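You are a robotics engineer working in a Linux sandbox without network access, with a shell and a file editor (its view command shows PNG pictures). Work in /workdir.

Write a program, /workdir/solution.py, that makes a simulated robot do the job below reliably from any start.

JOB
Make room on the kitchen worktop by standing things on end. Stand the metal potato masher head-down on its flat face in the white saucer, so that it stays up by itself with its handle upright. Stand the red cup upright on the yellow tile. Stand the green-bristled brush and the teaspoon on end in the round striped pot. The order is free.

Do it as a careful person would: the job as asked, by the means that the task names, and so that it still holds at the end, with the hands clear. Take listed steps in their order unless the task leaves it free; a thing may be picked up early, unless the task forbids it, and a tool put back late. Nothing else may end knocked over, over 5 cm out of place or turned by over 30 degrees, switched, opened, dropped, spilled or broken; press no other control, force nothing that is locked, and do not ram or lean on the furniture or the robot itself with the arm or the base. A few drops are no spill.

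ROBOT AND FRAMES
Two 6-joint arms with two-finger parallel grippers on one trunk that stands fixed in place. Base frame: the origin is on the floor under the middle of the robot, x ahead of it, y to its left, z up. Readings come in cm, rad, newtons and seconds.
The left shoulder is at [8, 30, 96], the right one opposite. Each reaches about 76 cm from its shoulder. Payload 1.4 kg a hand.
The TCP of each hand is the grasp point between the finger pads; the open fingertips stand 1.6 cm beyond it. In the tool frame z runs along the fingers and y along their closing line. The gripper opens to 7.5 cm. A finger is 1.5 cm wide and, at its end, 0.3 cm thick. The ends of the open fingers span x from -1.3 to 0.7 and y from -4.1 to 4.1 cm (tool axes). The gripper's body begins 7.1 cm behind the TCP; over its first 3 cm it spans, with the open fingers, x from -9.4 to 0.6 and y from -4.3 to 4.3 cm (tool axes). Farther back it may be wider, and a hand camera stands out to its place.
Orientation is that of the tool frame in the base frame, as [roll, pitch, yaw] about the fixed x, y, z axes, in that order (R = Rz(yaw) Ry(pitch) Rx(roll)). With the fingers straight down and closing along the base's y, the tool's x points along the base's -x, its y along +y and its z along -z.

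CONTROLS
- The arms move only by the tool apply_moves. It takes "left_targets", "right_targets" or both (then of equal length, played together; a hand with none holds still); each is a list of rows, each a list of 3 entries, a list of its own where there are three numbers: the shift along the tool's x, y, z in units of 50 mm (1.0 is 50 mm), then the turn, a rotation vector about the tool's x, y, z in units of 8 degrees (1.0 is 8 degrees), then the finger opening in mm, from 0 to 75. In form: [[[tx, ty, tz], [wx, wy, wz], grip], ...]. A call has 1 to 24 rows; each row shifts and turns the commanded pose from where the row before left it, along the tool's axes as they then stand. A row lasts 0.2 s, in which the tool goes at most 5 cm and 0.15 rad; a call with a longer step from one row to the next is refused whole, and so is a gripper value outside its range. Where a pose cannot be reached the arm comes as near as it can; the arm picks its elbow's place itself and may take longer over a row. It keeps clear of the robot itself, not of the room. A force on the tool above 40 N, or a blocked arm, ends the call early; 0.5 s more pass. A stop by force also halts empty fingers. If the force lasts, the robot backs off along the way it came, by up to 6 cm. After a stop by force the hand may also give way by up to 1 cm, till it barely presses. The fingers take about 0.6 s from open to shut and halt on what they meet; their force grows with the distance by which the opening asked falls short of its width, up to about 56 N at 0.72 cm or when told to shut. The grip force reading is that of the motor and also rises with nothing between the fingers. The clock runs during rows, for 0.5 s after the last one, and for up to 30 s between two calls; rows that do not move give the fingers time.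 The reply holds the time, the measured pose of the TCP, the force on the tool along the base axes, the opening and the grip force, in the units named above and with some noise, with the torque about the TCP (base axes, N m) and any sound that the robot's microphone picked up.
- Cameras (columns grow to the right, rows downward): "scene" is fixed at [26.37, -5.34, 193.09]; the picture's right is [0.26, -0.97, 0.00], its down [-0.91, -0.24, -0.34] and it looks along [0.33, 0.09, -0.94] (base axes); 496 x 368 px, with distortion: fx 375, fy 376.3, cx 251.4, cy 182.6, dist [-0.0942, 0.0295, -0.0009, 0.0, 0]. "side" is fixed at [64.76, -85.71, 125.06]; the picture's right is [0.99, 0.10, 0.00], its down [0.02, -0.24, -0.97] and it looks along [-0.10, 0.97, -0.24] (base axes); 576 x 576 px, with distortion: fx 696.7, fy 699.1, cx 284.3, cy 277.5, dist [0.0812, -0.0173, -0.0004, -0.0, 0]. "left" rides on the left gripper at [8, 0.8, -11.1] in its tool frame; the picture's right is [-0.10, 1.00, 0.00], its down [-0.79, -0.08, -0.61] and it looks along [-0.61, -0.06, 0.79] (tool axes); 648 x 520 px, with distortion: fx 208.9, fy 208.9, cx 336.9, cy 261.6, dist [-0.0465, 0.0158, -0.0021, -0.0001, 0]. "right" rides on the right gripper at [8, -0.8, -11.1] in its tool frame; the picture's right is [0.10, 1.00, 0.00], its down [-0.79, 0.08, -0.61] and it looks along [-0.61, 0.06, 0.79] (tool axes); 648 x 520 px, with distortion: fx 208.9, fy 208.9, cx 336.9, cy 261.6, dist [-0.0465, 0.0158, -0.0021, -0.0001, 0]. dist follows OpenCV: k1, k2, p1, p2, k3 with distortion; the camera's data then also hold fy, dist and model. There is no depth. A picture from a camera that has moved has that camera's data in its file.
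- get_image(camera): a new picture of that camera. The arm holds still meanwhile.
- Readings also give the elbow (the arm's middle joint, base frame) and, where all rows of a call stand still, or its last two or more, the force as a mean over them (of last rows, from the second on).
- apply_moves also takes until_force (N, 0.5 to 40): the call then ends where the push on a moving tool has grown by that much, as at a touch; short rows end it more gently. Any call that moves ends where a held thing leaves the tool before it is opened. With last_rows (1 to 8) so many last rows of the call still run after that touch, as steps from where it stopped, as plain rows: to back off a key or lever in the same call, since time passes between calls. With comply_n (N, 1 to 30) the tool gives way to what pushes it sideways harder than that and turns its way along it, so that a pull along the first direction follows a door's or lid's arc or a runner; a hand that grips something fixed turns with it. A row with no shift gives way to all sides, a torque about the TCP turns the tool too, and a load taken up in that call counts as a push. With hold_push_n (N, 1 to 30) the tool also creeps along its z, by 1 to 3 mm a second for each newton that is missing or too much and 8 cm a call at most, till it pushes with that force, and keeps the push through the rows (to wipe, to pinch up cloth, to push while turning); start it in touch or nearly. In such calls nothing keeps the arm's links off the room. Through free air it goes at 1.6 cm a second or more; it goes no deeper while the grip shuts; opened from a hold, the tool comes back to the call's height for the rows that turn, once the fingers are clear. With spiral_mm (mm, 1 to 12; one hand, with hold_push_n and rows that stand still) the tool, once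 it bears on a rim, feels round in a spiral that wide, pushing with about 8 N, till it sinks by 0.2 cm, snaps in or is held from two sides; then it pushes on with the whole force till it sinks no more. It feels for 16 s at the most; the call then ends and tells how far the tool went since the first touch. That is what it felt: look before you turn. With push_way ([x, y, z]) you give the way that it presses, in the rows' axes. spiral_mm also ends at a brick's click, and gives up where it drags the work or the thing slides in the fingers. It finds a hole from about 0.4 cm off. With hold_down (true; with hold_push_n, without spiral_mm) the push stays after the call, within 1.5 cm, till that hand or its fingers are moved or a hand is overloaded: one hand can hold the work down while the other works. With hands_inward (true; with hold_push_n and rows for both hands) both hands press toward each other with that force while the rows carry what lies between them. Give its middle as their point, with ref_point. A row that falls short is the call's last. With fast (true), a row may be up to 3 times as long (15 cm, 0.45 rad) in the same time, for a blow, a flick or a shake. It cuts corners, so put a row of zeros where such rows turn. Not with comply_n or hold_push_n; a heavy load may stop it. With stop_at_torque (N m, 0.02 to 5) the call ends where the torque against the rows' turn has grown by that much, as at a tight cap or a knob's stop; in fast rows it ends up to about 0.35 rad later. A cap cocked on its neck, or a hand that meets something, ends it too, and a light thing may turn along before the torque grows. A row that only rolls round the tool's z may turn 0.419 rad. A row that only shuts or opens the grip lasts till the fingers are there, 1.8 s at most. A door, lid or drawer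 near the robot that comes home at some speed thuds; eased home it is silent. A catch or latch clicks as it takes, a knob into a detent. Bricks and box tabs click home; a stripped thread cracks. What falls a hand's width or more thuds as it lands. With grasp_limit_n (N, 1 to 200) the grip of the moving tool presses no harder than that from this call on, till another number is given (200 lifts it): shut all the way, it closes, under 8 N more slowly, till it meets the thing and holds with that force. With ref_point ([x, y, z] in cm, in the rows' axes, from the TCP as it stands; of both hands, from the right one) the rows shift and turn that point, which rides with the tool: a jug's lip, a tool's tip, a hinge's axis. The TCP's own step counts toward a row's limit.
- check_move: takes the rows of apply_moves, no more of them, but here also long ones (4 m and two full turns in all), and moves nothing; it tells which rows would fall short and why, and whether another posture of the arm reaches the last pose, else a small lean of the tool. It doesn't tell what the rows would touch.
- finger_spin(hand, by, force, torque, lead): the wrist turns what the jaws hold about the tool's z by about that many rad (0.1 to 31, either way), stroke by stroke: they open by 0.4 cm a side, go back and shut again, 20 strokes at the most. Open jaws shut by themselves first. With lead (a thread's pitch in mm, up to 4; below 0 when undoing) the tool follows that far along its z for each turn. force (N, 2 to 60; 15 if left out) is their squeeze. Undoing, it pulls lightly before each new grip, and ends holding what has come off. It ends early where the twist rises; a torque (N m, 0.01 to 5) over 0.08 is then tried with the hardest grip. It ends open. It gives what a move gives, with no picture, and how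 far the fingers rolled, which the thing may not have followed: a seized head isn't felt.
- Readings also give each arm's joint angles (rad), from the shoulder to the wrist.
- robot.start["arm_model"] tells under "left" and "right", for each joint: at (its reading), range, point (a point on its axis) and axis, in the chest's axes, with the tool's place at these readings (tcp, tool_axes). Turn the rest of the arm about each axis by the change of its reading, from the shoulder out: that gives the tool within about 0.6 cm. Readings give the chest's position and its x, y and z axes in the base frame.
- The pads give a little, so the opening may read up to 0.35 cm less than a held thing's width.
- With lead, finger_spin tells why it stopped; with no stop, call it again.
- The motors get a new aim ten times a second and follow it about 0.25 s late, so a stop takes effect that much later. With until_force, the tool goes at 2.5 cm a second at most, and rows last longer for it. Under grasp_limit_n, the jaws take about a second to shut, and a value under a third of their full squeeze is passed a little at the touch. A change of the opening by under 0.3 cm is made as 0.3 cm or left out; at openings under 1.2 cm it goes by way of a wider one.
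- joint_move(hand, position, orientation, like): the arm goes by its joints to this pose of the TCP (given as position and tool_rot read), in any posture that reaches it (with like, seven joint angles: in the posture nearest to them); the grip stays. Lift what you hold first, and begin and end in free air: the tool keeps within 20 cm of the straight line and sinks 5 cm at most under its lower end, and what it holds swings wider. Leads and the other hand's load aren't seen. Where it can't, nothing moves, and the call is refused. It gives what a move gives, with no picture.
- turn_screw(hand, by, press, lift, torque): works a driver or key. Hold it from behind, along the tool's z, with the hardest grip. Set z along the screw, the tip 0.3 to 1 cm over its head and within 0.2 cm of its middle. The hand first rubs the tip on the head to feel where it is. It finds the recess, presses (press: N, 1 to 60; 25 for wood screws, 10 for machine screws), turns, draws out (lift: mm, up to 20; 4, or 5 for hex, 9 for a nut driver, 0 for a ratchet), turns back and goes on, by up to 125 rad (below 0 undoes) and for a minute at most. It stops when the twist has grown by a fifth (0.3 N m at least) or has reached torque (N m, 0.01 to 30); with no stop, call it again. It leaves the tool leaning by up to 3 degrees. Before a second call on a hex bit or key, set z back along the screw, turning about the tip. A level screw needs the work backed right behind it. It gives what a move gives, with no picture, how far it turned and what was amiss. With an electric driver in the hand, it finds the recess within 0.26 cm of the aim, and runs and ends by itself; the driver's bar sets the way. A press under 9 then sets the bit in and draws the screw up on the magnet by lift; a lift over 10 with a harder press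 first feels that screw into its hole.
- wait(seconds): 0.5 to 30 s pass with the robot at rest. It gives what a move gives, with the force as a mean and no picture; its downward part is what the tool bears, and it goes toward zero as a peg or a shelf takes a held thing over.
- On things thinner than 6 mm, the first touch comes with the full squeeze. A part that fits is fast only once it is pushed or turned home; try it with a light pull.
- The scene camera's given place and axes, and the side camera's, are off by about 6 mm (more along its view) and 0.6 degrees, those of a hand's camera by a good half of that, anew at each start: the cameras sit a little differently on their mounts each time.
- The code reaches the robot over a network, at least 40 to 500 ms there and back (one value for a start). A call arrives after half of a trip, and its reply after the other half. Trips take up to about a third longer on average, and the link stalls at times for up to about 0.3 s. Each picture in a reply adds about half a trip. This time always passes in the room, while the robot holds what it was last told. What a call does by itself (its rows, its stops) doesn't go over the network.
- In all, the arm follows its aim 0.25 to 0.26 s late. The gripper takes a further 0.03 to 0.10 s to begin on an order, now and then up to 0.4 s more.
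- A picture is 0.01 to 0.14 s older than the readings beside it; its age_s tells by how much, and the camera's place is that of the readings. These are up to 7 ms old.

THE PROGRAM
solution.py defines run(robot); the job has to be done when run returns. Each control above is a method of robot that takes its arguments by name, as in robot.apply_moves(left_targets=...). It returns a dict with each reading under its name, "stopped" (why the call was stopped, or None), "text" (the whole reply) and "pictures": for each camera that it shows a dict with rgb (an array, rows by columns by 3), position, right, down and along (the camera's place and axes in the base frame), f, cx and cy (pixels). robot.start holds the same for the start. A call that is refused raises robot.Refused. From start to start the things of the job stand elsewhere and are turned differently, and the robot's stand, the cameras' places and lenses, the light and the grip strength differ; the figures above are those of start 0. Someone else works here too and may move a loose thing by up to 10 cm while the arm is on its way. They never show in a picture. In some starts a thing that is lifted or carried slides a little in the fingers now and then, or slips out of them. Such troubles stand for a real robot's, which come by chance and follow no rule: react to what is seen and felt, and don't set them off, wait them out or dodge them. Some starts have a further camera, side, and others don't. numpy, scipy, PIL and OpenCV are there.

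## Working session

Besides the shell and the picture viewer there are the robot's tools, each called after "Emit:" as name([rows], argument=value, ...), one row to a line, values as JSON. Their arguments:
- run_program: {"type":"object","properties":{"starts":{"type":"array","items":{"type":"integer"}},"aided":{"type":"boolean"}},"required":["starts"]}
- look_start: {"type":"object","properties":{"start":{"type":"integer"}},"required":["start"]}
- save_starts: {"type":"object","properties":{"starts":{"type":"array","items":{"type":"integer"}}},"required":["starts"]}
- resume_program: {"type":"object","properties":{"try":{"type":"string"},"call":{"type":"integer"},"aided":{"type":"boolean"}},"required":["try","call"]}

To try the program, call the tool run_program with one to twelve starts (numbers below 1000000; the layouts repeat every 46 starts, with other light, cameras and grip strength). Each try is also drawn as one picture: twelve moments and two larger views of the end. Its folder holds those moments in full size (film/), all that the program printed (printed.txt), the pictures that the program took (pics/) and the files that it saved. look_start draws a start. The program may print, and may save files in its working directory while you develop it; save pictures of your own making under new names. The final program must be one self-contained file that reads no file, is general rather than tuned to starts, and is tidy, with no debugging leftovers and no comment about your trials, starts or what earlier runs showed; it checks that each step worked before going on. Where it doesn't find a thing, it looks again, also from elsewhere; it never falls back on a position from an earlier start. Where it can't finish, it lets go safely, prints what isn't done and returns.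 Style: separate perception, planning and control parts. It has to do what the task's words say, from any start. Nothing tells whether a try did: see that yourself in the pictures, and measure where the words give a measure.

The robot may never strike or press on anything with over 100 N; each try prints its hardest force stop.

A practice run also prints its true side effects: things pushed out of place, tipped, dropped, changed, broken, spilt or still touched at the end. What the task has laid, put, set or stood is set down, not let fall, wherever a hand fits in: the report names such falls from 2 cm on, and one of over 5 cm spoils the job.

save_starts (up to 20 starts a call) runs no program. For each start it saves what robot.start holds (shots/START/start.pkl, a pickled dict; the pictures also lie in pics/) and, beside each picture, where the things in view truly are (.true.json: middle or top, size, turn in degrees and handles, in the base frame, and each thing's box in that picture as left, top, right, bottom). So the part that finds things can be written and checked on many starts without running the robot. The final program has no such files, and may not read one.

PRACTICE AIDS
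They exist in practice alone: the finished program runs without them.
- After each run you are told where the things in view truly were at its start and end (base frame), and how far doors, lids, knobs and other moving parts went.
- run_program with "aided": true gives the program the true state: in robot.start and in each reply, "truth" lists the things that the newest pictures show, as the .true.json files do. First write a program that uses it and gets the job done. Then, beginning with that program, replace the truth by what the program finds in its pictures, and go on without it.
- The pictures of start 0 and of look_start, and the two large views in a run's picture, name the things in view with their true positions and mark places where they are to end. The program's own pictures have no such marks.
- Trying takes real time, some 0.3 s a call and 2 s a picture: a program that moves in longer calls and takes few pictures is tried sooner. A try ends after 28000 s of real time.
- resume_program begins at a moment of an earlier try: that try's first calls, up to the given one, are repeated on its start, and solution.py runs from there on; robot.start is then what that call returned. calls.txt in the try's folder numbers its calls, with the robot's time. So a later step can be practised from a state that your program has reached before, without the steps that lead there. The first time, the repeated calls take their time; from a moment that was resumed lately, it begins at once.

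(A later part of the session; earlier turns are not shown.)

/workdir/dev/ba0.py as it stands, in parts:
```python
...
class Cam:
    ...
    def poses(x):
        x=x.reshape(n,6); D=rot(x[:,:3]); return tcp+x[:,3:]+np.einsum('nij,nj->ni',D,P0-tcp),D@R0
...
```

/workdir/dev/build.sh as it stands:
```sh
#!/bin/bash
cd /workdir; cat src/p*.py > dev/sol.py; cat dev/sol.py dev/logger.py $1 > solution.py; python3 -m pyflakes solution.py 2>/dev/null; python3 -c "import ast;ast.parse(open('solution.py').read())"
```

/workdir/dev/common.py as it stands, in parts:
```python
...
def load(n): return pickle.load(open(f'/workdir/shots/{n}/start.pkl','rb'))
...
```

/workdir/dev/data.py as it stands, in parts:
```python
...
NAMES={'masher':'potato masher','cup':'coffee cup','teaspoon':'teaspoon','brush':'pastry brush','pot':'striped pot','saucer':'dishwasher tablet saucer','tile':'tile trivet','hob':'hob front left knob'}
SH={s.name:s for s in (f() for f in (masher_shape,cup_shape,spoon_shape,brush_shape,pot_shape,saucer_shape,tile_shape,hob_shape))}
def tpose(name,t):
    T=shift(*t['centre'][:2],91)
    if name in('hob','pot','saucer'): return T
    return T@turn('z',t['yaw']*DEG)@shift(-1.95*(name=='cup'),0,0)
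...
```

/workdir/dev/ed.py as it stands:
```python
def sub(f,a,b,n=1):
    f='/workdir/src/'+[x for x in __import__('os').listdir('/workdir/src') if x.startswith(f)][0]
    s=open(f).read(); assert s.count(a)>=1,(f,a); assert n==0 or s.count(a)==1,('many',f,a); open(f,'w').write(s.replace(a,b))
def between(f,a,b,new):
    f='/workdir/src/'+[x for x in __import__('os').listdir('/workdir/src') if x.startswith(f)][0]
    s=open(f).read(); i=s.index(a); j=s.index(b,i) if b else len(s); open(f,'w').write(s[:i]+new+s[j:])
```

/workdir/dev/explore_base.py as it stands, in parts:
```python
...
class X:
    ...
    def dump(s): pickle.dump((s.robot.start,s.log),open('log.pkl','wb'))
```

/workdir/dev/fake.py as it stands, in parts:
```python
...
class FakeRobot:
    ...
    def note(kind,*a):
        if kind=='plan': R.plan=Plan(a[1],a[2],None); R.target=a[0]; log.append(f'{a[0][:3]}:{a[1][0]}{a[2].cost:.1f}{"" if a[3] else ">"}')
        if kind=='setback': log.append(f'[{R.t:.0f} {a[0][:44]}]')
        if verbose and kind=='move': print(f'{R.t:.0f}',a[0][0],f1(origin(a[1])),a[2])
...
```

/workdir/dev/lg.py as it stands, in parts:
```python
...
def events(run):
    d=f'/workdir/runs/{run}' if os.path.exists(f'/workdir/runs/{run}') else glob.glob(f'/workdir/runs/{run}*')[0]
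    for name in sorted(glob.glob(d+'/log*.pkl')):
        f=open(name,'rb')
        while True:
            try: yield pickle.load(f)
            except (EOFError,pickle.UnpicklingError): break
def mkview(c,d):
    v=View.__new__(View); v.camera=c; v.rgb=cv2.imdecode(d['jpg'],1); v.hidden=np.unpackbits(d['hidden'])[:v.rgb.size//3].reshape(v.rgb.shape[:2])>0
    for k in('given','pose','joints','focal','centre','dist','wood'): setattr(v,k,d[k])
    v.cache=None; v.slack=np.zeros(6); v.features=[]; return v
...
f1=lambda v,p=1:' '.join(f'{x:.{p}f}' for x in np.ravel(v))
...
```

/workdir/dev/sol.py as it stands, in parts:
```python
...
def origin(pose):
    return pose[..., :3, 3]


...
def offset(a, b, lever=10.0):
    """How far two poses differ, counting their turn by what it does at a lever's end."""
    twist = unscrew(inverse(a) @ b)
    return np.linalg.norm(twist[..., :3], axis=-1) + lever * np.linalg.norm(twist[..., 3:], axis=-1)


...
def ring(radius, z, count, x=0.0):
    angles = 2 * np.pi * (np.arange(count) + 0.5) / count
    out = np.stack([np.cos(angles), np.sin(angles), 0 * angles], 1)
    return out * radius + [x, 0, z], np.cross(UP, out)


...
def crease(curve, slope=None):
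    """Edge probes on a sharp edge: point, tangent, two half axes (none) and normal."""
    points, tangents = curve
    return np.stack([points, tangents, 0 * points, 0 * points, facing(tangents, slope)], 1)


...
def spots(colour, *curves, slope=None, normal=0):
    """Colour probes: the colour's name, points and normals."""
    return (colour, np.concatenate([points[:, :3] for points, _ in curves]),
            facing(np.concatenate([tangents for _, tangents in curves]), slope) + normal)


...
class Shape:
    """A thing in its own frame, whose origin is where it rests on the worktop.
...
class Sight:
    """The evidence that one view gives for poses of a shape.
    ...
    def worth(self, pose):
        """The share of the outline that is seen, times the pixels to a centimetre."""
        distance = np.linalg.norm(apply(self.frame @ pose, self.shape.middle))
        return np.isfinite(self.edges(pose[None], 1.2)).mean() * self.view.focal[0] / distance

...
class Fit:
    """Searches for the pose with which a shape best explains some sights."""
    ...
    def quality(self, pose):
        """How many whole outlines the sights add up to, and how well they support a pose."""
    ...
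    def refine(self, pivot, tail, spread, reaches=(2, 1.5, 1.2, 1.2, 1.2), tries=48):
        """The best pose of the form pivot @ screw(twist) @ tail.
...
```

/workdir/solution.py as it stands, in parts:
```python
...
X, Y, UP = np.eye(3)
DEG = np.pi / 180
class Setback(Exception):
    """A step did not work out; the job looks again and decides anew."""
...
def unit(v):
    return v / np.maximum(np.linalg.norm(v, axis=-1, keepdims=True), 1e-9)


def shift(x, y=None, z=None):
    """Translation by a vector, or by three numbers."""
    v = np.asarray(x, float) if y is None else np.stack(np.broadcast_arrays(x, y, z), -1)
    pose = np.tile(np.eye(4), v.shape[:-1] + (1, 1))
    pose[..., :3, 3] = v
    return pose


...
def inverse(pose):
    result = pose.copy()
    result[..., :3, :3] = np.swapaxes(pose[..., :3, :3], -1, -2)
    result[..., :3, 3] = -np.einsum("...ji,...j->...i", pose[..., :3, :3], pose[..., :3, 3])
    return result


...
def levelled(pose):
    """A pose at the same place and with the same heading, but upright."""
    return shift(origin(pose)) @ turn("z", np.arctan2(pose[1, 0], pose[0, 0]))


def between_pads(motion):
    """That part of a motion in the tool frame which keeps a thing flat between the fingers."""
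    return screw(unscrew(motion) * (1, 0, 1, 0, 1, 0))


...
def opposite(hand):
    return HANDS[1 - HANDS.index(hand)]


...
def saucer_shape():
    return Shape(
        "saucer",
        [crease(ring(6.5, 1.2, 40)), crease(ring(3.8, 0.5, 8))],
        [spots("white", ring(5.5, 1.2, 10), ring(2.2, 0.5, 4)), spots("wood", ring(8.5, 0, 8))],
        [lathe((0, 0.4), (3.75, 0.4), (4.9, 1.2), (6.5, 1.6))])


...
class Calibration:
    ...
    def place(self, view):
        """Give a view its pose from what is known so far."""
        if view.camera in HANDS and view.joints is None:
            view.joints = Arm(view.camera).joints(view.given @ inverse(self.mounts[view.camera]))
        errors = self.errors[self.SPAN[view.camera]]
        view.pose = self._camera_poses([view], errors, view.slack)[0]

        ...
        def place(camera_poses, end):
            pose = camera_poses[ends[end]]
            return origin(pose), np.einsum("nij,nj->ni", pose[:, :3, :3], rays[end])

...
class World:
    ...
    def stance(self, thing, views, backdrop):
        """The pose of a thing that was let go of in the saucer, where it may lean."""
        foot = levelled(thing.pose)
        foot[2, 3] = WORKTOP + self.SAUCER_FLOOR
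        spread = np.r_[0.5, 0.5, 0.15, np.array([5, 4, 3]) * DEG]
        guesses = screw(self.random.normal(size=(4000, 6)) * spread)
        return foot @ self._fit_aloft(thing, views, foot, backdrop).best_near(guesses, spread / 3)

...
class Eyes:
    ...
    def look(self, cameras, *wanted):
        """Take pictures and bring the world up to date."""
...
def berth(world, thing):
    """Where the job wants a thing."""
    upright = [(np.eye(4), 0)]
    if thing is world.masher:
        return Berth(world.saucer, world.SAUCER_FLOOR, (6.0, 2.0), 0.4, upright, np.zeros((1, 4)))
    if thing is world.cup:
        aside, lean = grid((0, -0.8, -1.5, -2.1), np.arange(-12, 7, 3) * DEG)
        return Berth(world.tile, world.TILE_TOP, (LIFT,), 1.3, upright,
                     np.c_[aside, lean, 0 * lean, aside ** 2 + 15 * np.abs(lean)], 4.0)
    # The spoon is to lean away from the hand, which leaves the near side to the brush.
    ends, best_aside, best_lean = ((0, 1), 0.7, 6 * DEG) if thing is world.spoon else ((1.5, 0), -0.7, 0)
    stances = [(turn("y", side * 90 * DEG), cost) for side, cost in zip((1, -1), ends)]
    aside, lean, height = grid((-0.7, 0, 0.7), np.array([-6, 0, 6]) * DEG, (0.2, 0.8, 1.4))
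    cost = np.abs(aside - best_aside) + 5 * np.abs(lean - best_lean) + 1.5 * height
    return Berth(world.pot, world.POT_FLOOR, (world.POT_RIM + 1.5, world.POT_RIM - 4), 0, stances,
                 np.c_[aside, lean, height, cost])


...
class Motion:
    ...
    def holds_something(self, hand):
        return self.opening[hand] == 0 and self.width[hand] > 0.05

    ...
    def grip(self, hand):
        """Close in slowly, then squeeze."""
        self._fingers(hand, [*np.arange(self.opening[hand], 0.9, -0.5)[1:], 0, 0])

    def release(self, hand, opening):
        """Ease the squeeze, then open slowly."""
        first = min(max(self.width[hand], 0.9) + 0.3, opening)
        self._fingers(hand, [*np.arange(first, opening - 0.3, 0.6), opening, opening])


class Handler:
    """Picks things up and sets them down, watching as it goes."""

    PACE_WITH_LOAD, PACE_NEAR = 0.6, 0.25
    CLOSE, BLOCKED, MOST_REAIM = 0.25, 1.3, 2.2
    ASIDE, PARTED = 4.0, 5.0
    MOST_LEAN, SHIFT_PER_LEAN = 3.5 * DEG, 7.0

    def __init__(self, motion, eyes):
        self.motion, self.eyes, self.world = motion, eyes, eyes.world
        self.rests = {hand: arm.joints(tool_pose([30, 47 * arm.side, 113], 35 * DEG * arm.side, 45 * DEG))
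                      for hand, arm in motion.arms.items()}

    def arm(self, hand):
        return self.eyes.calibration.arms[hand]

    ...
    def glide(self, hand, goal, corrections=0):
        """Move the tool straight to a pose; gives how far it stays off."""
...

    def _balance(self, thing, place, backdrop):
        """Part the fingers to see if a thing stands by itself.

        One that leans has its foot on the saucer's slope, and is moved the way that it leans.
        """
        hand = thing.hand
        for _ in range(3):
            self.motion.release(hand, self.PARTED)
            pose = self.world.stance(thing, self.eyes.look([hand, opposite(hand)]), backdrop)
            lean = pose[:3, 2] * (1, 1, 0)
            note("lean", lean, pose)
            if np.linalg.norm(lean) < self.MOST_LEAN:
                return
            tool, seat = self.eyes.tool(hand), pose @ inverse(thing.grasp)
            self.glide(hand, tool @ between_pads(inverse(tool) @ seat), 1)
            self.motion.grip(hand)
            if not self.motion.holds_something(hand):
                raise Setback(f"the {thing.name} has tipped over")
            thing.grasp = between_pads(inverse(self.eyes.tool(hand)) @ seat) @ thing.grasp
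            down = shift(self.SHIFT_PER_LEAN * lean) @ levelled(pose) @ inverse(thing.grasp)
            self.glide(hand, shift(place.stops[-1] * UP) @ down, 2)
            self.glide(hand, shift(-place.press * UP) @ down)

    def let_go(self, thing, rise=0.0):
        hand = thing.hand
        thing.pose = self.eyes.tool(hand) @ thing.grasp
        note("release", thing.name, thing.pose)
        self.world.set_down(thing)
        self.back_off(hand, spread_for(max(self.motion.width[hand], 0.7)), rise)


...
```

View /workdir/view/a.png

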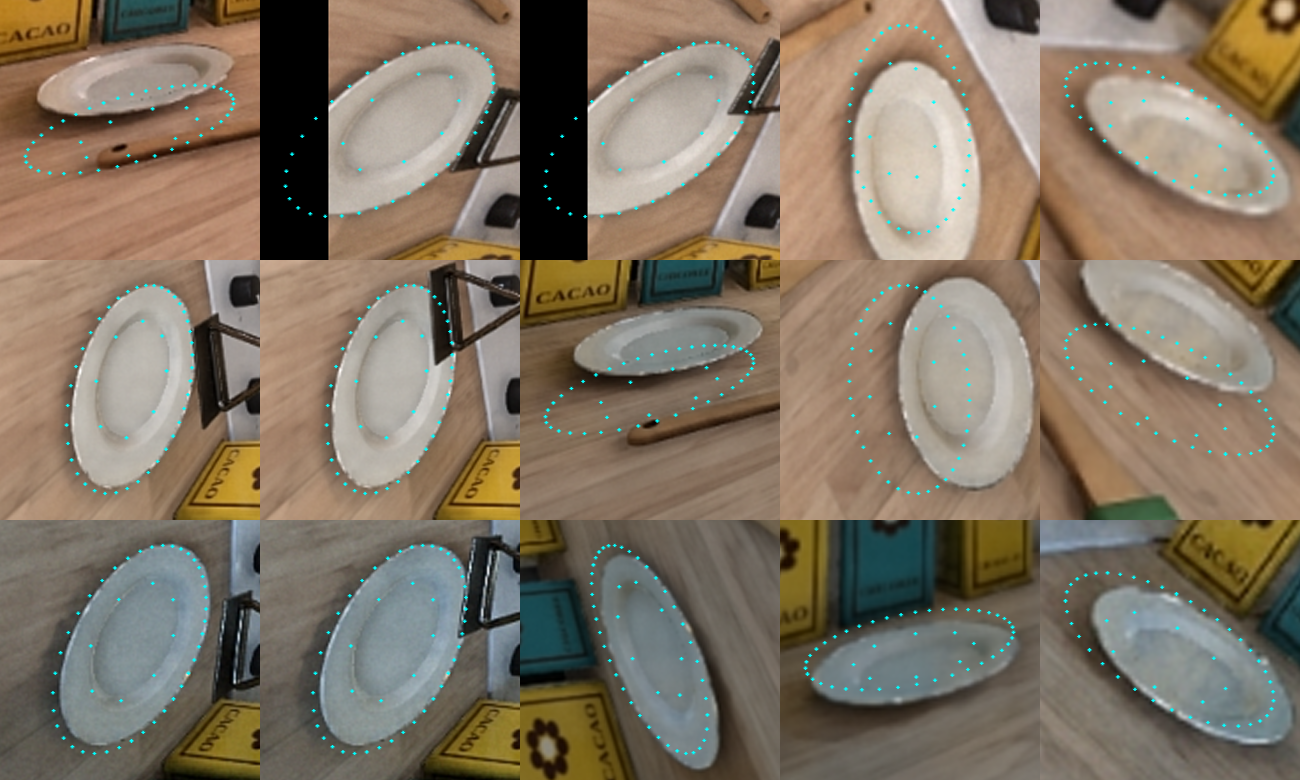

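```bash
cd /workdir/dev; export OMP_NUM_THREADS=1 OPENBLAS_NUM_THREADS=1; cat > sa.py <<'E'
from lg import *
out=[]
for run in sys.argv[1:]:
    T={};V=[];poses=None
    for kind,cpu,a in events(run):
        if kind=='picture':
            V.append((a[0],a[1]))
            for e in a[2] or []:
                if 'centre' in e: T[e['name']]=e
        if kind=='cal': poses=a[1]
        if kind=='grasp' and a[0]=='masher': break
    for n in range(13): 
        assert offset(V[n][1]['pose'],poses[n])<25; V[n][1]['pose']=poses[n]
    P=tpose('saucer',T[NAMES['saucer']]); vs=[mkview(*v) for v in V]
    w=[Sight(v,SH['saucer']).worth(P) for v in vs]
    out.append((P,[V[n] for n in np.argsort(w)[::-1][:6]]))
pickle.dump(out,open('sa.pkl','wb'))
E
python3 sa.py $(ls ../runs | grep -E '^01[23]_'); cat > sb.py <<'E'
from lg import *
D=[(P,[mkview(*v) for v in V]) for P,V in pickle.load(open('sa.pkl','rb'))]
def sh(r,z,r2,z2,inner=8):
    return Shape('saucer',[crease(ring(r,z,40))]+[crease(ring(r2,z2,inner))]*(inner>0),[spots("white", ring(5.5, 1.2, 10), ring(2.2, 0.5, 4)), spots("wood", ring(8.5, 0, 8))])
for par in [(6.5,1.2,3.8,.5),(6.5,1.5,3.8,.5),(6.5,0.9,3.8,.5),(6.4,1.2,3.8,.5),(6.4,1.5,3.8,.5),(6.3,1.5,3.8,.5)]:
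    S=sh(*par); E=[];Z=[]
    for P,V in D:
        f=Fit([Sight(v,S) for v in V[:5]])
        Q=f.refine(P,np.eye(4),np.r_[.2,.2,0,0,0,0]); R=f.refine(P,np.eye(4),np.r_[.2,.2,.2,0,0,0],(2,1.5,1.2,1.2,1.2,1.2),80)
        E.append([*(origin(Q)-origin(P))[:2],f.quality(Q)[1],*(origin(R)-origin(P)),f.quality(R)[1]])
    print(par,'mean',f1(np.mean(E,0),2),'sd',f1(np.std(E,0),2))
E
python3 sb.py
```

```text
(6.5, 1.2, 3.8, 0.5) mean -0.15 0.06 0.32 -0.20 0.00 0.06 0.32 sd 0.15 0.19 0.03 0.20 0.17 0.11 0.03
(6.5, 1.5, 3.8, 0.5) mean -0.35 -0.16 0.29 -0.20 -0.02 -0.19 0.31 sd 0.17 0.19 0.03 0.18 0.15 0.10 0.03
(6.5, 0.9, 3.8, 0.5) mean 0.08 0.27 0.29 -0.15 0.03 0.30 0.32 sd 0.17 0.21 0.03 0.17 0.17 0.11 0.03
(6.4, 1.2, 3.8, 0.5) mean -0.17 0.01 0.32 -0.21 -0.03 0.05 0.33 sd 0.16 0.16 0.03 0.18 0.13 0.09 0.03
(6.4, 1.5, 3.8, 0.5) mean -0.36 -0.17 0.29 -0.21 -0.05 -0.21 0.32 sd 0.17 0.15 0.03 0.16 0.14 0.10 0.03
(6.3, 1.5, 3.8, 0.5) mean -0.37 -0.20 0.28 -0.20 -0.06 -0.23 0.30 sd 0.16 0.13 0.02 0.16 0.13 0.10 0.02
```

```bash
cd /workdir/dev; export OMP_NUM_THREADS=1 OPENBLAS_NUM_THREADS=1; python3 - <<'E'
from ed import *
sub('p2','[crease(ring(6.5, 1.2, 40)), crease(ring(3.8, 0.5, 8))]','[crease(ring(6.5, 1.0, 40)), crease(ring(3.8, 0.4, 8))]')
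sub('p7','''(6.0, 2.0), 0.4, upright, np.zeros((1, 4)))''','''(6.0, 2.0), 0.6, upright,
                     np.array([(-0.15, 0, 0, 0)]))''')
sub('p8','''    ASIDE, PARTED = 4.0, 5.0
    MOST_LEAN, SHIFT_PER_LEAN = 3.5 * DEG, 7.0
''','''    ASIDE, PARTED, NUDGE = 4.0, 5.0, 0.55
    MOST_LEANS = np.array([2.5, 2.5, 5, 5]) * DEG
''')
between('p8','    def _balance(','    def let_go(','''    def _balance(self, thing, place, backdrop):
        """Part the fingers to see if a thing stands upright by itself.

        One that leans has a corner on the saucer's wall, and is moved the way that it leans.
        """
        hand = thing.hand
        for most_lean in self.MOST_LEANS:
            spot = origin(self.eyes.tool(hand) @ thing.grasp)
            self.motion.release(hand, self.PARTED)
            pose = self.world.stance(thing, self.eyes.look([hand, opposite(hand)]), backdrop)
            lean = pose[:3, 2] * (1, 1, 0)
            note("lean", lean, pose.copy())
            if np.linalg.norm(lean) < most_lean:
                return
            pose[:2, 3] = spot[:2]
            tool, seat = self.eyes.tool(hand), pose @ inverse(thing.grasp)
            self.glide(hand, tool @ between_pads(inverse(tool) @ seat), 1)
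            self.motion.grip(hand)
            if not self.motion.holds_something(hand):
                raise Setback(f"the {thing.name} has tipped over")
            thing.grasp = between_pads(inverse(self.eyes.tool(hand)) @ seat) @ thing.grasp
            down = shift(self.NUDGE * unit(lean)) @ levelled(pose) @ inverse(thing.grasp)
            self.glide(hand, shift(place.stops[-1] * UP) @ down, 2)
            self.glide(hand, shift(-place.press * UP) @ down)

''')
E
bash build.sh; grep -n "def _balance" -A3 ../solution.py; sed -n '/def _balance/,/def let_go/p' ../solution.py | tail -5; python3 fake.py "(0,5)" 2>&1 | tail -5; cat ed.py
```

```text
2138:    def _balance(self, thing, place, backdrop):
2139-        """Part the fingers to see if a thing stands upright by itself.
2140-
2141-        One that leans has a corner on the saucer's wall, and is moved the way that it leans.
            down = shift(self.NUDGE * unit(lean)) @ levelled(pose) @ inverse(thing.grasp)
            self.glide(hand, shift(place.stops[-1] * UP) @ down, 2)
            self.glide(hand, shift(-place.press * UP) @ down)

    def let_go(self, thing, rise=0.0):
0 OK move 319s calls 133 pics 70 cpu 7 gap -0.9r@6  mas:l1.6 cup:r1.0 tea:r8.3> tea:l2.9 bru:l6.5
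5 OK move 291s calls 121 pics 60 cpu 4 gap 0.2l@180  mas:l1.5 cup:r0.5 tea:l4.3 bru:l2.9
MB 193
def sub(f,a,b,n=1):
    f='/workdir/src/'+[x for x in __import__('os').listdir('/workdir/src') if x.startswith(f)][0]
    s=open(f).read(); assert s.count(a)>=1,(f,a); assert n==0 or s.count(a)==1,('many',f,a); open(f,'w').write(s.replace(a,b))
def between(f,a,b,new):
    f='/workdir/src/'+[x for x in __import__('os').listdir('/workdir/src') if x.startswith(f)][0]
    s=open(f).read(); i=s.index(a); j=s.index(b,i) if b else len(s); open(f,'w').write(s[:i]+new+s[j:])
```

Emit:
run_program(starts=[279,281,285,286,288,289,290,291], aided=true)

```text
start 279: the program ran to its end; ended at 753 s after 411 calls; force stops 0; side effects: none; picture: runs/016_start279/film.png
truly, at the start (base frame, cm): potato masher middle [62.0, 2.2, 104.5], turned 0.0 degrees; dishwasher tablet saucer middle [75.0, 23.0, 91.8], turned -90.0 degrees; coffee cup middle [56.1, -23.5, 94.0], turned -77.0 degrees; tile trivet middle [70.1, -15.4, 91.6], turned -102.0 degrees; pastry brush middle [47.7, 28.9, 91.6], turned -8.0 degrees; striped pot middle [47.8, -1.6, 96.9], turned -90.0 degrees; teaspoon middle [46.7, 15.5, 91.7], turned -116.0 degrees; dishwasher start button middle [38.0, -20.1, 77.1], slid to -0.0 (shut 0.0, open 0.2); oven temperature dial middle [34.5, 47.1, 80.6], turned to 0.0 degrees (shut 0.0, open 260.0); dishwasher power button middle [38.0, 13.9, 77.1], slid to -0.0 (shut 0.0, open 0.2); hob front left knob middle [50.3, 39.6, 93.0], turned to 0.0 degrees (shut 0.0, open 160.0); dishwasher program dial middle [37.1, 7.9, 77.7], turned to 0.0 degrees (shut 0.0, open 240.0); hob back left knob middle [62.3, 39.6, 93.0], turned to 0.0 degrees (shut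 0.0, open 160.0); hob back right knob middle [74.3, 39.6, 93.0], turned to 0.0 degrees (shut 0.0, open 160.0)
truly, at the end (base frame, cm): potato masher middle [75.1, 23.1, 105.0], turned -3.0 degrees; dishwasher tablet saucer middle [75.0, 23.0, 91.8], turned -90.0 degrees; coffee cup middle [71.8, -16.5, 95.2], turned -43.0 degrees; tile trivet middle [70.1, -15.4, 91.6], turned -102.0 degrees; pastry brush middle [47.9, -1.7, 101.7], turned -35.0 degrees; striped pot middle [47.8, -1.6, 96.9], turned -90.0 degrees; teaspoon middle [49.0, -3.1, 98.3], turned 107.0 degrees; magnet middle [68.0, 5.3, 136.0], turned 90.0 degrees; hob front left knob middle [50.3, 39.6, 93.0], turned to 0.0 degrees (shut 0.0, open 160.0); hob back left knob middle [62.3, 39.6, 93.0], turned to 0.0 degrees (shut 0.0, open 160.0); kettle lid middle [17.2, -80.2, 112.5], turned to -0.0 degrees (shut 0.0, open 82.0); kettle middle [18.7, -77.8, 102.4], turned 60.0 degrees; magnet middle [74.8, 5.4, 142.0], turned 90.0 degrees; kettle switch middle [28.2, -80.6, 94.8], turned to 0.0 degrees (shut 0.0, open 14.0); hob back right knob middle [74.3, 39.6, 93.0], turned to 0.0 degrees (shut 0.0, open 160.0); spice jar middle [91.7, 23.3, 118.7], turned -95.0 degrees
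truly, parts that move: dishwasher start button slides from 0 (shut) to 2 (open) mm: -0 at the start, -0 to -0 on the way, -0 at the end; oven temperature dial turns from 0 (shut) to 260 (open) degrees: 0 at the start, 0 to 0 on the way, 0 at the end; dishwasher power button slides from 0 (shut) to 2 (open) mm: -0 at the start, -0 to -0 on the way, -0 at the end; hob front left knob turns from 0 (shut) to 160 (open) degrees: 0 at the start, 0 to 0 on the way, 0 at the end; dishwasher program dial turns from 0 (shut) to 240 (open) degrees: 0 at the start, 0 to 0 on the way, 0 at the end; hob back left knob turns from 0 (shut) to 160 (open) degrees: 0 at the start, 0 to 0 on the way, 0 at the end; hob back right knob turns from 0 (shut) to 160 (open) degrees: 0 at the start, 0 to 0 on the way, 0 at the end; kettle lid turns from 0 (shut) to 82 (open) degrees: -0 at the start, -0 to -0 on the way, -0 at the end
Setback: the cup is not where it was.
Setback: the teaspoon or its place has shifted.
CAP
cpu 46 MB 302 wall 1230

start 281: the program ran to its end; ended at 340 s after 217 calls; force stops 1, the hardest at 40 N; side effects: none; picture: runs/016_start281/film.png
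truly, at the start (base frame, cm): potato masher middle [62.0, 2.2, 104.5], turned 0.0 degrees; dishwasher tablet saucer middle [75.0, 23.0, 91.8], turned -90.0 degrees; coffee cup middle [44.7, -24.6, 94.0], turned 143.0 degrees; tile trivet middle [67.0, -9.8, 91.6], turned 54.0 degrees; pastry brush middle [56.5, 20.6, 91.6], turned 102.0 degrees; striped pot middle [47.8, -1.6, 96.9], turned -90.0 degrees; teaspoon middle [42.5, 28.1, 91.7], turned -89.0 degrees; dishwasher start button middle [38.0, -20.1, 77.1], slid to -0.0 (shut 0.0, open 0.2); oven temperature dial middle [34.5, 47.1, 80.6], turned to 0.0 degrees (shut 0.0, open 260.0); dishwasher power button middle [38.0, 13.9, 77.1], slid to -0.0 (shut 0.0, open 0.2); hob front left knob middle [50.3, 39.6, 93.0], turned to 0.0 degrees (shut 0.0, open 160.0); dishwasher program dial middle [37.1, 7.9, 77.7], turned to 0.0 degrees (shut 0.0, open 240.0); hob back left knob middle [62.3, 39.6, 93.0], turned to 0.0 degrees (shut 0.0, open 160.0); hob back right knob middle [74.3, 39.6, 93.0], turned to 0.0 degrees (shut 0.0, open 160.0)
truly, at the end (base frame, cm): potato masher middle [74.8, 22.7, 105.0], turned -4.0 degrees; dishwasher tablet saucer middle [75.0, 23.0, 91.8], turned -90.0 degrees; coffee cup middle [65.7, -10.9, 95.2], turned -152.0 degrees; tile trivet middle [67.0, -9.8, 91.6], turned 53.0 degrees; pastry brush middle [50.9, -2.1, 101.6], turned 176.0 degrees; striped pot middle [53.3, -1.8, 96.9], turned -90.0 degrees; teaspoon middle [55.0, -1.3, 98.3], turned -168.0 degrees; hob front left knob middle [50.3, 39.6, 93.0], turned to 0.0 degrees (shut 0.0, open 160.0); oven temperature dial middle [34.5, 47.1, 80.6], turned to 0.0 degrees (shut 0.0, open 260.0); kettle lid middle [17.2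, -80.2, 112.5], turned to -0.0 degrees (shut 0.0, open 82.0); kettle middle [18.7, -77.8, 102.4], turned 60.0 degrees; kettle switch middle [28.2, -80.6, 94.8], turned to 0.0 degrees (shut 0.0, open 14.0); hob back left knob middle [62.3, 39.6, 93.0], turned to 0.0 degrees (shut 0.0, open 160.0); kettle base middle [17.1, -80.6, 92.1], turned 60.0 degrees
truly, parts that move: dishwasher start button slides from 0 (shut) to 2 (open) mm: -0 at the start, -0 to -0 on the way, -0 at the end; oven temperature dial turns from 0 (shut) to 260 (open) degrees: 0 at the start, 0 to 0 on the way, 0 at the end; dishwasher power button slides from 0 (shut) to 2 (open) mm: -0 at the start, -0 to -0 on the way, -0 at the end; hob front left knob turns from 0 (shut) to 160 (open) degrees: 0 at the start, 0 to 0 on the way, 0 at the end; dishwasher program dial turns from 0 (shut) to 240 (open) degrees: 0 at the start, 0 to 0 on the way, 0 at the end; hob back left knob turns from 0 (shut) to 160 (open) degrees: 0 at the start, 0 to 0 on the way, 0 at the end; hob back right knob turns from 0 (shut) to 160 (open) degrees: 0 at the start, 0 to 0 on the way, 0 at the end; kettle lid turns from 0 (shut) to 82 (open) degrees: -0 at the start, -0 to -0 on the way, -0 at the end
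Setback: the left hand does not get to where it should.
Setback: the left arm was stopped: stopped in row 4 (left hand): the force on the tool passed its limit at 40 N (the readings are from after the stop); the commanded pose is now the measured one.
All four things stand in their places.
cpu 25 MB 276 wall 630

start 285: the program ran to its end; ended at 321 s after 192 calls; force stops 0; side effects: none; picture: runs/016_start285/film.png
truly, at the start (base frame, cm): potato masher middle [62.0, 2.2, 104.5], turned 0.0 degrees; dishwasher tablet saucer middle [75.0, 23.0, 91.8], turned -90.0 degrees; coffee cup middle [50.3, -20.1, 94.0], turned -87.0 degrees; tile trivet middle [65.2, -9.6, 91.6], turned 161.0 degrees; pastry brush middle [61.0, 21.1, 91.6], turned 110.0 degrees; striped pot middle [47.8, -1.6, 96.9], turned -90.0 degrees; teaspoon middle [40.3, 17.4, 91.7], turned 80.0 degrees; dishwasher start button middle [38.0, -20.1, 77.1], slid to -0.0 (shut 0.0, open 0.2); oven temperature dial middle [34.5, 47.1, 80.6], turned to 0.0 degrees (shut 0.0, open 260.0); dishwasher power button middle [38.0, 13.9, 77.1], slid to -0.0 (shut 0.0, open 0.2); hob front left knob middle [50.3, 39.6, 93.0], turned to 0.0 degrees (shut 0.0, open 160.0); dishwasher program dial middle [37.1, 7.9, 77.7], turned to 0.0 degrees (shut 0.0, open 240.0); hob back left knob middle [62.3, 39.6, 93.0], turned to 0.0 degrees (shut 0.0, open 160.0); hob back right knob middle [74.3, 39.6, 93.0], turned to 0.0 degrees (shut 0.0, open 160.0)
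truly, at the end (base frame, cm): potato masher middle [75.2, 22.7, 105.0], turned -4.0 degrees; dishwasher tablet saucer middle [75.0, 23.0, 91.8], turned -90.0 degrees; coffee cup middle [64.9, -11.4, 95.2], turned -118.0 degrees; tile trivet middle [65.2, -9.6, 91.6], turned 161.0 degrees; pastry brush middle [46.6, 0.0, 101.6], turned 99.0 degrees; striped pot middle [47.8, -1.6, 96.9], turned -90.0 degrees; teaspoon middle [48.2, -3.4, 98.3], turned 56.0 degrees; hob front left knob middle [50.3, 39.6, 93.0], turned to 0.0 degrees (shut 0.0, open 160.0); oven temperature dial middle [34.5, 47.1, 80.6], turned to 0.0 degrees (shut 0.0, open 260.0); kettle lid middle [17.2, -80.2, 112.5], turned to -0.0 degrees (shut 0.0, open 82.0); kettle middle [18.7, -77.8, 102.4], turned 60.0 degrees; hob back left knob middle [62.3, 39.6, 93.0], turned to 0.0 degrees (shut 0.0, open 160.0); kettle switch middle [28.2, -80.6, 94.8], turned to 0.0 degrees (shut 0.0, open 14.0); kettle base middle [17.1, -80.6, 92.1], turned 60.0 degrees
truly, parts that move: dishwasher start button slides from 0 (shut) to 2 (open) mm: -0 at the start, -0 to -0 on the way, -0 at the end; oven temperature dial turns from 0 (shut) to 260 (open) degrees: 0 at the start, 0 to 0 on the way, 0 at the end; dishwasher power button slides from 0 (shut) to 2 (open) mm: -0 at the start, -0 to -0 on the way, -0 at the end; hob front left knob turns from 0 (shut) to 160 (open) degrees: 0 at the start, 0 to 0 on the way, 0 at the end; dishwasher program dial turns from 0 (shut) to 240 (open) degrees: 0 at the start, 0 to 0 on the way, 0 at the end; hob back left knob turns from 0 (shut) to 160 (open) degrees: 0 at the start, 0 to 0 on the way, 0 at the end; hob back right knob turns from 0 (shut) to 160 (open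) degrees: 0 at the start, 0 to 0 on the way, 0 at the end; kettle lid turns from 0 (shut) to 82 (open) degrees: -0 at the start, -0 to -0 on the way, -0 at the end
All four things stand in their places.
cpu 20 MB 283 wall 591

start 286: the program ran to its end; ended at 281 s after 176 calls; force stops 0; side effects: none; picture: runs/016_start286/film.png
truly, at the start (base frame, cm): potato masher middle [62.0, 2.2, 104.5], turned 0.0 degrees; dishwasher tablet saucer middle [75.0, 23.0, 91.8], turned -90.0 degrees; coffee cup middle [59.4, -28.2, 94.0], turned -81.0 degrees; tile trivet middle [68.1, -12.4, 91.6], turned 8.0 degrees; pastry brush middle [53.3, 18.7, 91.6], turned 113.0 degrees; striped pot middle [47.8, -1.6, 96.9], turned -90.0 degrees; teaspoon middle [42.8, 21.3, 91.7], turned 106.0 degrees; dishwasher start button middle [38.0, -20.1, 77.1], slid to -0.0 (shut 0.0, open 0.2); oven temperature dial middle [34.5, 47.1, 80.6], turned to 0.0 degrees (shut 0.0, open 260.0); dishwasher power button middle [38.0, 13.9, 77.1], slid to -0.0 (shut 0.0, open 0.2); hob front left knob middle [50.3, 39.6, 93.0], turned to 0.0 degrees (shut 0.0, open 160.0); dishwasher program dial middle [37.1, 7.9, 77.7], turned to 0.0 degrees (shut 0.0, open 240.0); hob back left knob middle [62.3, 39.6, 93.0], turned to 0.0 degrees (shut 0.0, open 160.0); hob back right knob middle [74.3, 39.6, 93.0], turned to 0.0 degrees (shut 0.0, open 160.0)
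truly, at the end (base frame, cm): potato masher middle [75.1, 22.3, 105.0], turned 4.0 degrees; dishwasher tablet saucer middle [75.0, 23.0, 91.8], turned -90.0 degrees; coffee cup middle [70.1, -13.1, 95.2], turned -37.0 degrees; tile trivet middle [68.1, -12.4, 91.6], turned 8.0 degrees; pastry brush middle [45.3, -1.8, 101.6], turned -161.0 degrees; striped pot middle [47.8, -1.6, 96.9], turned -90.0 degrees; teaspoon middle [49.7, -2.3, 98.3], turned 154.0 degrees; hob front left knob middle [50.3, 39.6, 93.0], turned to 0.0 degrees (shut 0.0, open 160.0); oven temperature dial middle [34.5, 47.1, 80.6], turned to 0.0 degrees (shut 0.0, open 260.0); kettle lid middle [17.2, -80.2, 112.5], turned to -0.0 degrees (shut 0.0, open 82.0); kettle middle [18.7, -77.8, 102.4], turned 60.0 degrees; hob back left knob middle [62.3, 39.6, 93.0], turned to 0.0 degrees (shut 0.0, open 160.0); kettle switch middle [28.2, -80.6, 94.8], turned to 0.0 degrees (shut 0.0, open 14.0); kettle base middle [17.1, -80.6, 92.1], turned 60.0 degrees
truly, parts that move: dishwasher start button slides from 0 (shut) to 2 (open) mm: -0 at the start, -0 to -0 on the way, -0 at the end; oven temperature dial turns from 0 (shut) to 260 (open) degrees: 0 at the start, 0 to 0 on the way, 0 at the end; dishwasher power button slides from 0 (shut) to 2 (open) mm: -0 at the start, -0 to -0 on the way, -0 at the end; hob front left knob turns from 0 (shut) to 160 (open) degrees: 0 at the start, 0 to 0 on the way, 0 at the end; dishwasher program dial turns from 0 (shut) to 240 (open) degrees: 0 at the start, 0 to 0 on the way, 0 at the end; hob back left knob turns from 0 (shut) to 160 (open) degrees: 0 at the start, 0 to 0 on the way, 0 at the end; hob back right knob turns from 0 (shut) to 160 (open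) degrees: 0 at the start, 0 to 0 on the way, 0 at the end; kettle lid turns from 0 (shut) to 82 (open) degrees: -0 at the start, -0 to -0 on the way, -0 at the end
All four things stand in their places.
cpu 19 MB 281 wall 511

start 288: the program ran to its end; ended at 375 s after 193 calls; force stops 1, the hardest at 40 N; side effects: none; picture: runs/016_start288/film.png
truly, at the start (base frame, cm): potato masher middle [57.0, -2.8, 104.5], turned 0.0 degrees; dishwasher tablet saucer middle [70.0, 18.0, 91.8], turned -90.0 degrees; coffee cup middle [46.6, -21.9, 94.0], turned 93.0 degrees; tile trivet middle [61.7, -22.2, 91.6], turned 61.0 degrees; pastry brush middle [47.9, 19.9, 91.6], turned -22.0 degrees; striped pot middle [42.8, -6.6, 96.9], turned -90.0 degrees; teaspoon middle [33.3, 15.8, 91.7], turned 78.0 degrees; hob front left knob middle [45.3, 34.6, 93.0], turned to 0.0 degrees (shut 0.0, open 160.0); oven temperature dial middle [29.5, 42.1, 80.6], turned to 0.0 degrees (shut 0.0, open 260.0); hob back left knob middle [57.3, 34.6, 93.0], turned to 0.0 degrees (shut 0.0, open 160.0); dishwasher power button middle [33.0, 8.9, 77.1], slid to -0.0 (shut 0.0, open 0.2); dishwasher start button middle [33.0, -25.1, 77.1], slid to -0.0 (shut 0.0, open 0.2); dishwasher program dial middle [32.1, 2.9, 77.7], turned to 0.0 degrees (shut 0.0, open 240.0); kettle middle [13.7, -82.8, 102.4], turned 60.0 degrees; kettle switch middle [23.2, -85.6, 94.8], turned to 0.0 degrees (shut 0.0, open 14.0); hob back right knob middle [69.3, 34.6, 93.0], turned to 0.0 degrees (shut 0.0, open 160.0)
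truly, at the end (base frame, cm): potato masher middle [69.9, 17.9, 105.0], turned 4.0 degrees; dishwasher tablet saucer middle [70.0, 18.0, 91.8], turned -90.0 degrees; coffee cup middle [62.4, -20.1, 95.2], turned 71.0 degrees; tile trivet middle [61.7, -22.2, 91.6], turned 62.0 degrees; pastry brush middle [44.2, -7.4, 100.8], turned -42.0 degrees; striped pot middle [42.8, -6.6, 96.9], turned -90.0 degrees; teaspoon middle [42.9, -8.6, 98.3], turned 70.0 degrees; hob front left knob middle [45.3, 34.6, 93.0], turned to 0.0 degrees (shut 0.0, open 160.0); oven temperature dial middle [29.5, 42.1, 80.6], turned to 0.0 degrees (shut 0.0, open 260.0); hob back left knob middle [57.3, 34.6, 93.0], turned to 0.0 degrees (shut 0.0, open 160.0); kettle lid middle [12.2, -85.2, 112.5], turned to -0.0 degrees (shut 0.0, open 82.0); kettle middle [13.7, -82.8, 102.4], turned 60.0 degrees; kettle switch middle [23.2, -85.6, 94.8], turned to 0.0 degrees (shut 0.0, open 14.0)
truly, parts that move: hob front left knob turns from 0 (shut) to 160 (open) degrees: 0 at the start, 0 to 0 on the way, 0 at the end; oven temperature dial turns from 0 (shut) to 260 (open) degrees: 0 at the start, 0 to 0 on the way, 0 at the end; hob back left knob turns from 0 (shut) to 160 (open) degrees: 0 at the start, 0 to 0 on the way, 0 at the end; dishwasher power button slides from 0 (shut) to 2 (open) mm: -0 at the start, -0 to -0 on the way, -0 at the end; dishwasher start button slides from 0 (shut) to 2 (open) mm: -0 at the start, -0 to -0 on the way, -0 at the end; dishwasher program dial turns from 0 (shut) to 240 (open) degrees: 0 at the start, 0 to 0 on the way, 0 at the end; kettle switch turns from 0 (shut) to 14 (open) degrees: 0 at the start, 0 to 0 on the way, 0 at the end; hob back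 right knob turns from 0 (shut) to 160 (open) degrees: 0 at the start, 0 to 0 on the way, 0 at the end
All four things stand in their places.
cpu 20 MB 283 wall 647

start 289: the program ran to its end; ended at 279 s after 174 calls; force stops 0; side effects: none; picture: runs/016_start289/film.png
truly, at the start (base frame, cm): potato masher middle [62.0, 2.2, 104.5], turned 0.0 degrees; dishwasher tablet saucer middle [75.0, 23.0, 91.8], turned -90.0 degrees; coffee cup middle [44.3, -21.7, 94.0], turned 21.0 degrees; tile trivet middle [63.6, -9.7, 91.6], turned -36.0 degrees; pastry brush middle [55.8, 20.8, 91.6], turned -115.0 degrees; striped pot middle [47.8, -1.6, 96.9], turned -90.0 degrees; teaspoon middle [44.5, 23.2, 91.7], turned -87.0 degrees; oven temperature dial middle [34.5, 47.1, 80.6], turned to 0.0 degrees (shut 0.0, open 260.0); dishwasher power button middle [38.0, 13.9, 77.1], slid to -0.0 (shut 0.0, open 0.2); hob front left knob middle [50.3, 39.6, 93.0], turned to 0.0 degrees (shut 0.0, open 160.0); dishwasher start button middle [38.0, -20.1, 77.1], slid to -0.0 (shut 0.0, open 0.2); dishwasher program dial middle [37.1, 7.9, 77.7], turned to 0.0 degrees (shut 0.0, open 240.0); hob back left knob middle [62.3, 39.6, 93.0], turned to 0.0 degrees (shut 0.0, open 160.0); kettle switch middle [28.2, -80.6, 94.8], turned to 0.0 degrees (shut 0.0, open 14.0); kettle middle [18.7, -77.8, 102.4], turned 60.0 degrees; kettle base middle [17.1, -80.6, 92.1], turned 60.0 degrees
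truly, at the end (base frame, cm): potato masher middle [75.1, 23.0, 105.0], turned -5.0 degrees; dishwasher tablet saucer middle [75.0, 23.0, 91.8], turned -90.0 degrees; coffee cup middle [64.5, -7.6, 95.2], turned 48.0 degrees; tile trivet middle [63.6, -9.7, 91.6], turned -36.0 degrees; pastry brush middle [49.0, -0.4, 101.6], turned 1.0 degrees; striped pot middle [47.8, -1.6, 96.9], turned -90.0 degrees; teaspoon middle [49.7, -1.0, 98.3], turned -166.0 degrees; hob front left knob middle [50.3, 39.6, 93.0], turned to 0.0 degrees (shut 0.0, open 160.0); oven temperature dial middle [34.5, 47.1, 80.6], turned to 0.0 degrees (shut 0.0, open 260.0); kettle lid middle [17.2, -80.2, 112.5], turned to -0.0 degrees (shut 0.0, open 82.0); kettle middle [18.7, -77.8, 102.4], turned 60.0 degrees; kettle switch middle [28.2, -80.6, 94.8], turned to 0.0 degrees (shut 0.0, open 14.0); hob back left knob middle [62.3, 39.6, 93.0], turned to 0.0 degrees (shut 0.0, open 160.0); kettle base middle [17.1, -80.6, 92.1], turned 60.0 degrees
truly, parts that move: oven temperature dial turns from 0 (shut) to 260 (open) degrees: 0 at the start, 0 to 0 on the way, 0 at the end; dishwasher power button slides from 0 (shut) to 2 (open) mm: -0 at the start, -0 to -0 on the way, -0 at the end; hob front left knob turns from 0 (shut) to 160 (open) degrees: 0 at the start, 0 to 0 on the way, 0 at the end; dishwasher start button slides from 0 (shut) to 2 (open) mm: -0 at the start, -0 to -0 on the way, -0 at the end; dishwasher program dial turns from 0 (shut) to 240 (open) degrees: 0 at the start, 0 to 0 on the way, 0 at the end; hob back left knob turns from 0 (shut) to 160 (open) degrees: 0 at the start, 0 to 0 on the way, 0 at the end; kettle switch turns from 0 (shut) to 14 (open) degrees: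 0 at the start, 0 to 0 on the way, 0 at the end; kettle lid turns from 0 (shut) to 82 (open) degrees: -0 at the start, -0 to -0 on the way, -0 at the end
All four things stand in their places.
cpu 20 MB 285 wall 515

start 290: the program ran to its end; ended at 417 s after 193 calls; force stops 0; side effects: none; picture: runs/016_start290/film.png
truly, at the start (base frame, cm): potato masher middle [62.0, 2.2, 104.5], turned 0.0 degrees; dishwasher tablet saucer middle [75.0, 23.0, 91.8], turned -90.0 degrees; coffee cup middle [63.4, -22.5, 94.0], turned 104.0 degrees; tile trivet middle [67.9, -8.6, 91.6], turned 21.0 degrees; pastry brush middle [57.2, 20.4, 91.6], turned -46.0 degrees; striped pot middle [47.8, -1.6, 96.9], turned -90.0 degrees; teaspoon middle [42.6, 23.6, 91.7], turned 94.0 degrees; dishwasher start button middle [38.0, -20.1, 77.1], slid to -0.0 (shut 0.0, open 0.2); oven temperature dial middle [34.5, 47.1, 80.6], turned to 0.0 degrees (shut 0.0, open 260.0); dishwasher power button middle [38.0, 13.9, 77.1], slid to -0.0 (shut 0.0, open 0.2); hob front left knob middle [50.3, 39.6, 93.0], turned to 0.0 degrees (shut 0.0, open 160.0); dishwasher program dial middle [37.1, 7.9, 77.7], turned to 0.0 degrees (shut 0.0, open 240.0); hob back left knob middle [62.3, 39.6, 93.0], turned to 0.0 degrees (shut 0.0, open 160.0); hob back right knob middle [74.3, 39.6, 93.0], turned to 0.0 degrees (shut 0.0, open 160.0)
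truly, at the end (base frame, cm): potato masher middle [74.8, 22.5, 105.0], turned -4.0 degrees; dishwasher tablet saucer middle [75.0, 23.0, 91.8], turned -90.0 degrees; coffee cup middle [68.3, -6.1, 95.2], turned 87.0 degrees; tile trivet middle [67.9, -8.6, 91.6], turned 21.0 degrees; pastry brush middle [47.3, -2.5, 101.7], turned 5.0 degrees; striped pot middle [47.8, -1.6, 96.9], turned -90.0 degrees; teaspoon middle [49.4, -2.4, 98.3], turned 132.0 degrees; hob front left knob middle [50.3, 39.6, 93.0], turned to 0.0 degrees (shut 0.0, open 160.0); oven temperature dial middle [34.5, 47.1, 80.6], turned to 0.0 degrees (shut 0.0, open 260.0); kettle lid middle [17.2, -80.2, 112.5], turned to -0.0 degrees (shut 0.0, open 82.0); kettle middle [18.7, -77.8, 102.4], turned 60.0 degrees; kettle switch middle [28.2, -80.6, 94.8], turned to 0.0 degrees (shut 0.0, open 14.0); hob back left knob middle [62.3, 39.6, 93.0], turned to 0.0 degrees (shut 0.0, open 160.0); kettle base middle [17.1, -80.6, 92.1], turned 60.0 degrees
truly, parts that move: dishwasher start button slides from 0 (shut) to 2 (open) mm: -0 at the start, -0 to -0 on the way, -0 at the end; oven temperature dial turns from 0 (shut) to 260 (open) degrees: 0 at the start, 0 to 0 on the way, 0 at the end; dishwasher power button slides from 0 (shut) to 2 (open) mm: -0 at the start, -0 to -0 on the way, -0 at the end; hob front left knob turns from 0 (shut) to 160 (open) degrees: 0 at the start, 0 to 0 on the way, 0 at the end; dishwasher program dial turns from 0 (shut) to 240 (open) degrees: 0 at the start, 0 to 0 on the way, 0 at the end; hob back left knob turns from 0 (shut) to 160 (open) degrees: 0 at the start, 0 to 0 on the way, 0 at the end; hob back right knob turns from 0 (shut) to 160 (open)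 degrees: 0 at the start, 0 to 0 on the way, 0 at the end; kettle lid turns from 0 (shut) to 82 (open) degrees: -0 at the start, -0 to -0 on the way, -0 at the end
Setback: the teaspoon is not where it was.
All four things stand in their places.
cpu 24 MB 286 wall 758

start 291: the program ran to its end; ended at 285 s after 176 calls; force stops 0; side effects: none; picture: runs/016_start291/film.png
truly, at the start (base frame, cm): potato masher middle [57.0, 7.2, 104.5], turned 0.0 degrees; dishwasher tablet saucer middle [70.0, 28.0, 91.8], turned -90.0 degrees; coffee cup middle [57.5, -17.2, 94.0], turned 110.0 degrees; tile trivet middle [66.4, -3.6, 91.6], turned -173.0 degrees; pastry brush middle [53.4, 23.5, 91.6], turned -128.0 degrees; striped pot middle [42.8, 3.4, 96.9], turned -90.0 degrees; teaspoon middle [37.9, 19.4, 91.7], turned -121.0 degrees; hob front left knob middle [45.3, 44.6, 93.0], turned to 0.0 degrees (shut 0.0, open 160.0); dishwasher power button middle [33.0, 18.9, 77.1], slid to -0.0 (shut 0.0, open 0.2); kettle middle [13.7, -72.8, 102.4], turned 60.0 degrees; kettle switch middle [23.2, -75.6, 94.8], turned to 0.0 degrees (shut 0.0, open 14.0); dishwasher program dial middle [32.1, 12.9, 77.7], turned to 0.0 degrees (shut 0.0, open 240.0); oven temperature dial middle [29.5, 52.1, 80.6], turned to 0.0 degrees (shut 0.0, open 260.0); hob back left knob middle [57.3, 44.6, 93.0], turned to 0.0 degrees (shut 0.0, open 160.0); kettle lid middle [12.2, -75.2, 112.5], turned to -0.0 degrees (shut 0.0, open 82.0); kettle base middle [12.1, -75.6, 92.1], turned 60.0 degrees
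truly, at the end (base frame, cm): potato masher middle [70.1, 27.7, 105.0], turned 4.0 degrees; dishwasher tablet saucer middle [70.0, 28.0, 91.8], turned -90.0 degrees; coffee cup middle [66.5, -1.3, 95.2], turned 88.0 degrees; tile trivet middle [66.4, -3.6, 91.6], turned -173.0 degrees; pastry brush middle [41.6, 4.1, 101.1], turned -170.0 degrees; striped pot middle [42.8, 3.4, 96.9], turned -90.0 degrees; teaspoon middle [44.4, 2.2, 98.3], turned 125.0 degrees; hob front left knob middle [45.3, 44.6, 93.0], turned to 0.0 degrees (shut 0.0, open 160.0); oven temperature dial middle [29.5, 52.1, 80.6], turned to 0.0 degrees (shut 0.0, open 260.0); hob back left knob middle [57.3, 44.6, 93.0], turned to 0.0 degrees (shut 0.0, open 160.0); kettle lid middle [12.2, -75.2, 112.5], turned to -0.0 degrees (shut 0.0, open 82.0); kettle middle [13.7, -72.8, 102.4], turned 60.0 degrees; kettle switch middle [23.2, -75.6, 94.8], turned to 0.0 degrees (shut 0.0, open 14.0); kettle base middle [12.1, -75.6, 92.1], turned 60.0 degrees; hob back right knob middle [69.3, 44.6, 93.0], turned to 0.0 degrees (shut 0.0, open 160.0)
truly, parts that move: hob front left knob turns from 0 (shut) to 160 (open) degrees: 0 at the start, 0 to 0 on the way, 0 at the end; dishwasher power button slides from 0 (shut) to 2 (open) mm: -0 at the start, -0 to -0 on the way, -0 at the end; kettle switch turns from 0 (shut) to 14 (open) degrees: 0 at the start, 0 to 0 on the way, 0 at the end; dishwasher program dial turns from 0 (shut) to 240 (open) degrees: 0 at the start, 0 to 0 on the way, 0 at the end; oven temperature dial turns from 0 (shut) to 260 (open) degrees: 0 at the start, 0 to 0 on the way, 0 at the end; hob back left knob turns from 0 (shut) to 160 (open) degrees: 0 at the start, 0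 to 0 on the way, 0 at the end; kettle lid turns from 0 (shut) to 82 (open) degrees: -0 at the start, -0 to -0 on the way, -0 at the end; dishwasher start button slides from 0 (shut) to 2 (open) mm: -0 at the start, -0 to -0 on the way, -0 at the end
All four things stand in their places.
cpu 20 MB 281 wall 525
```

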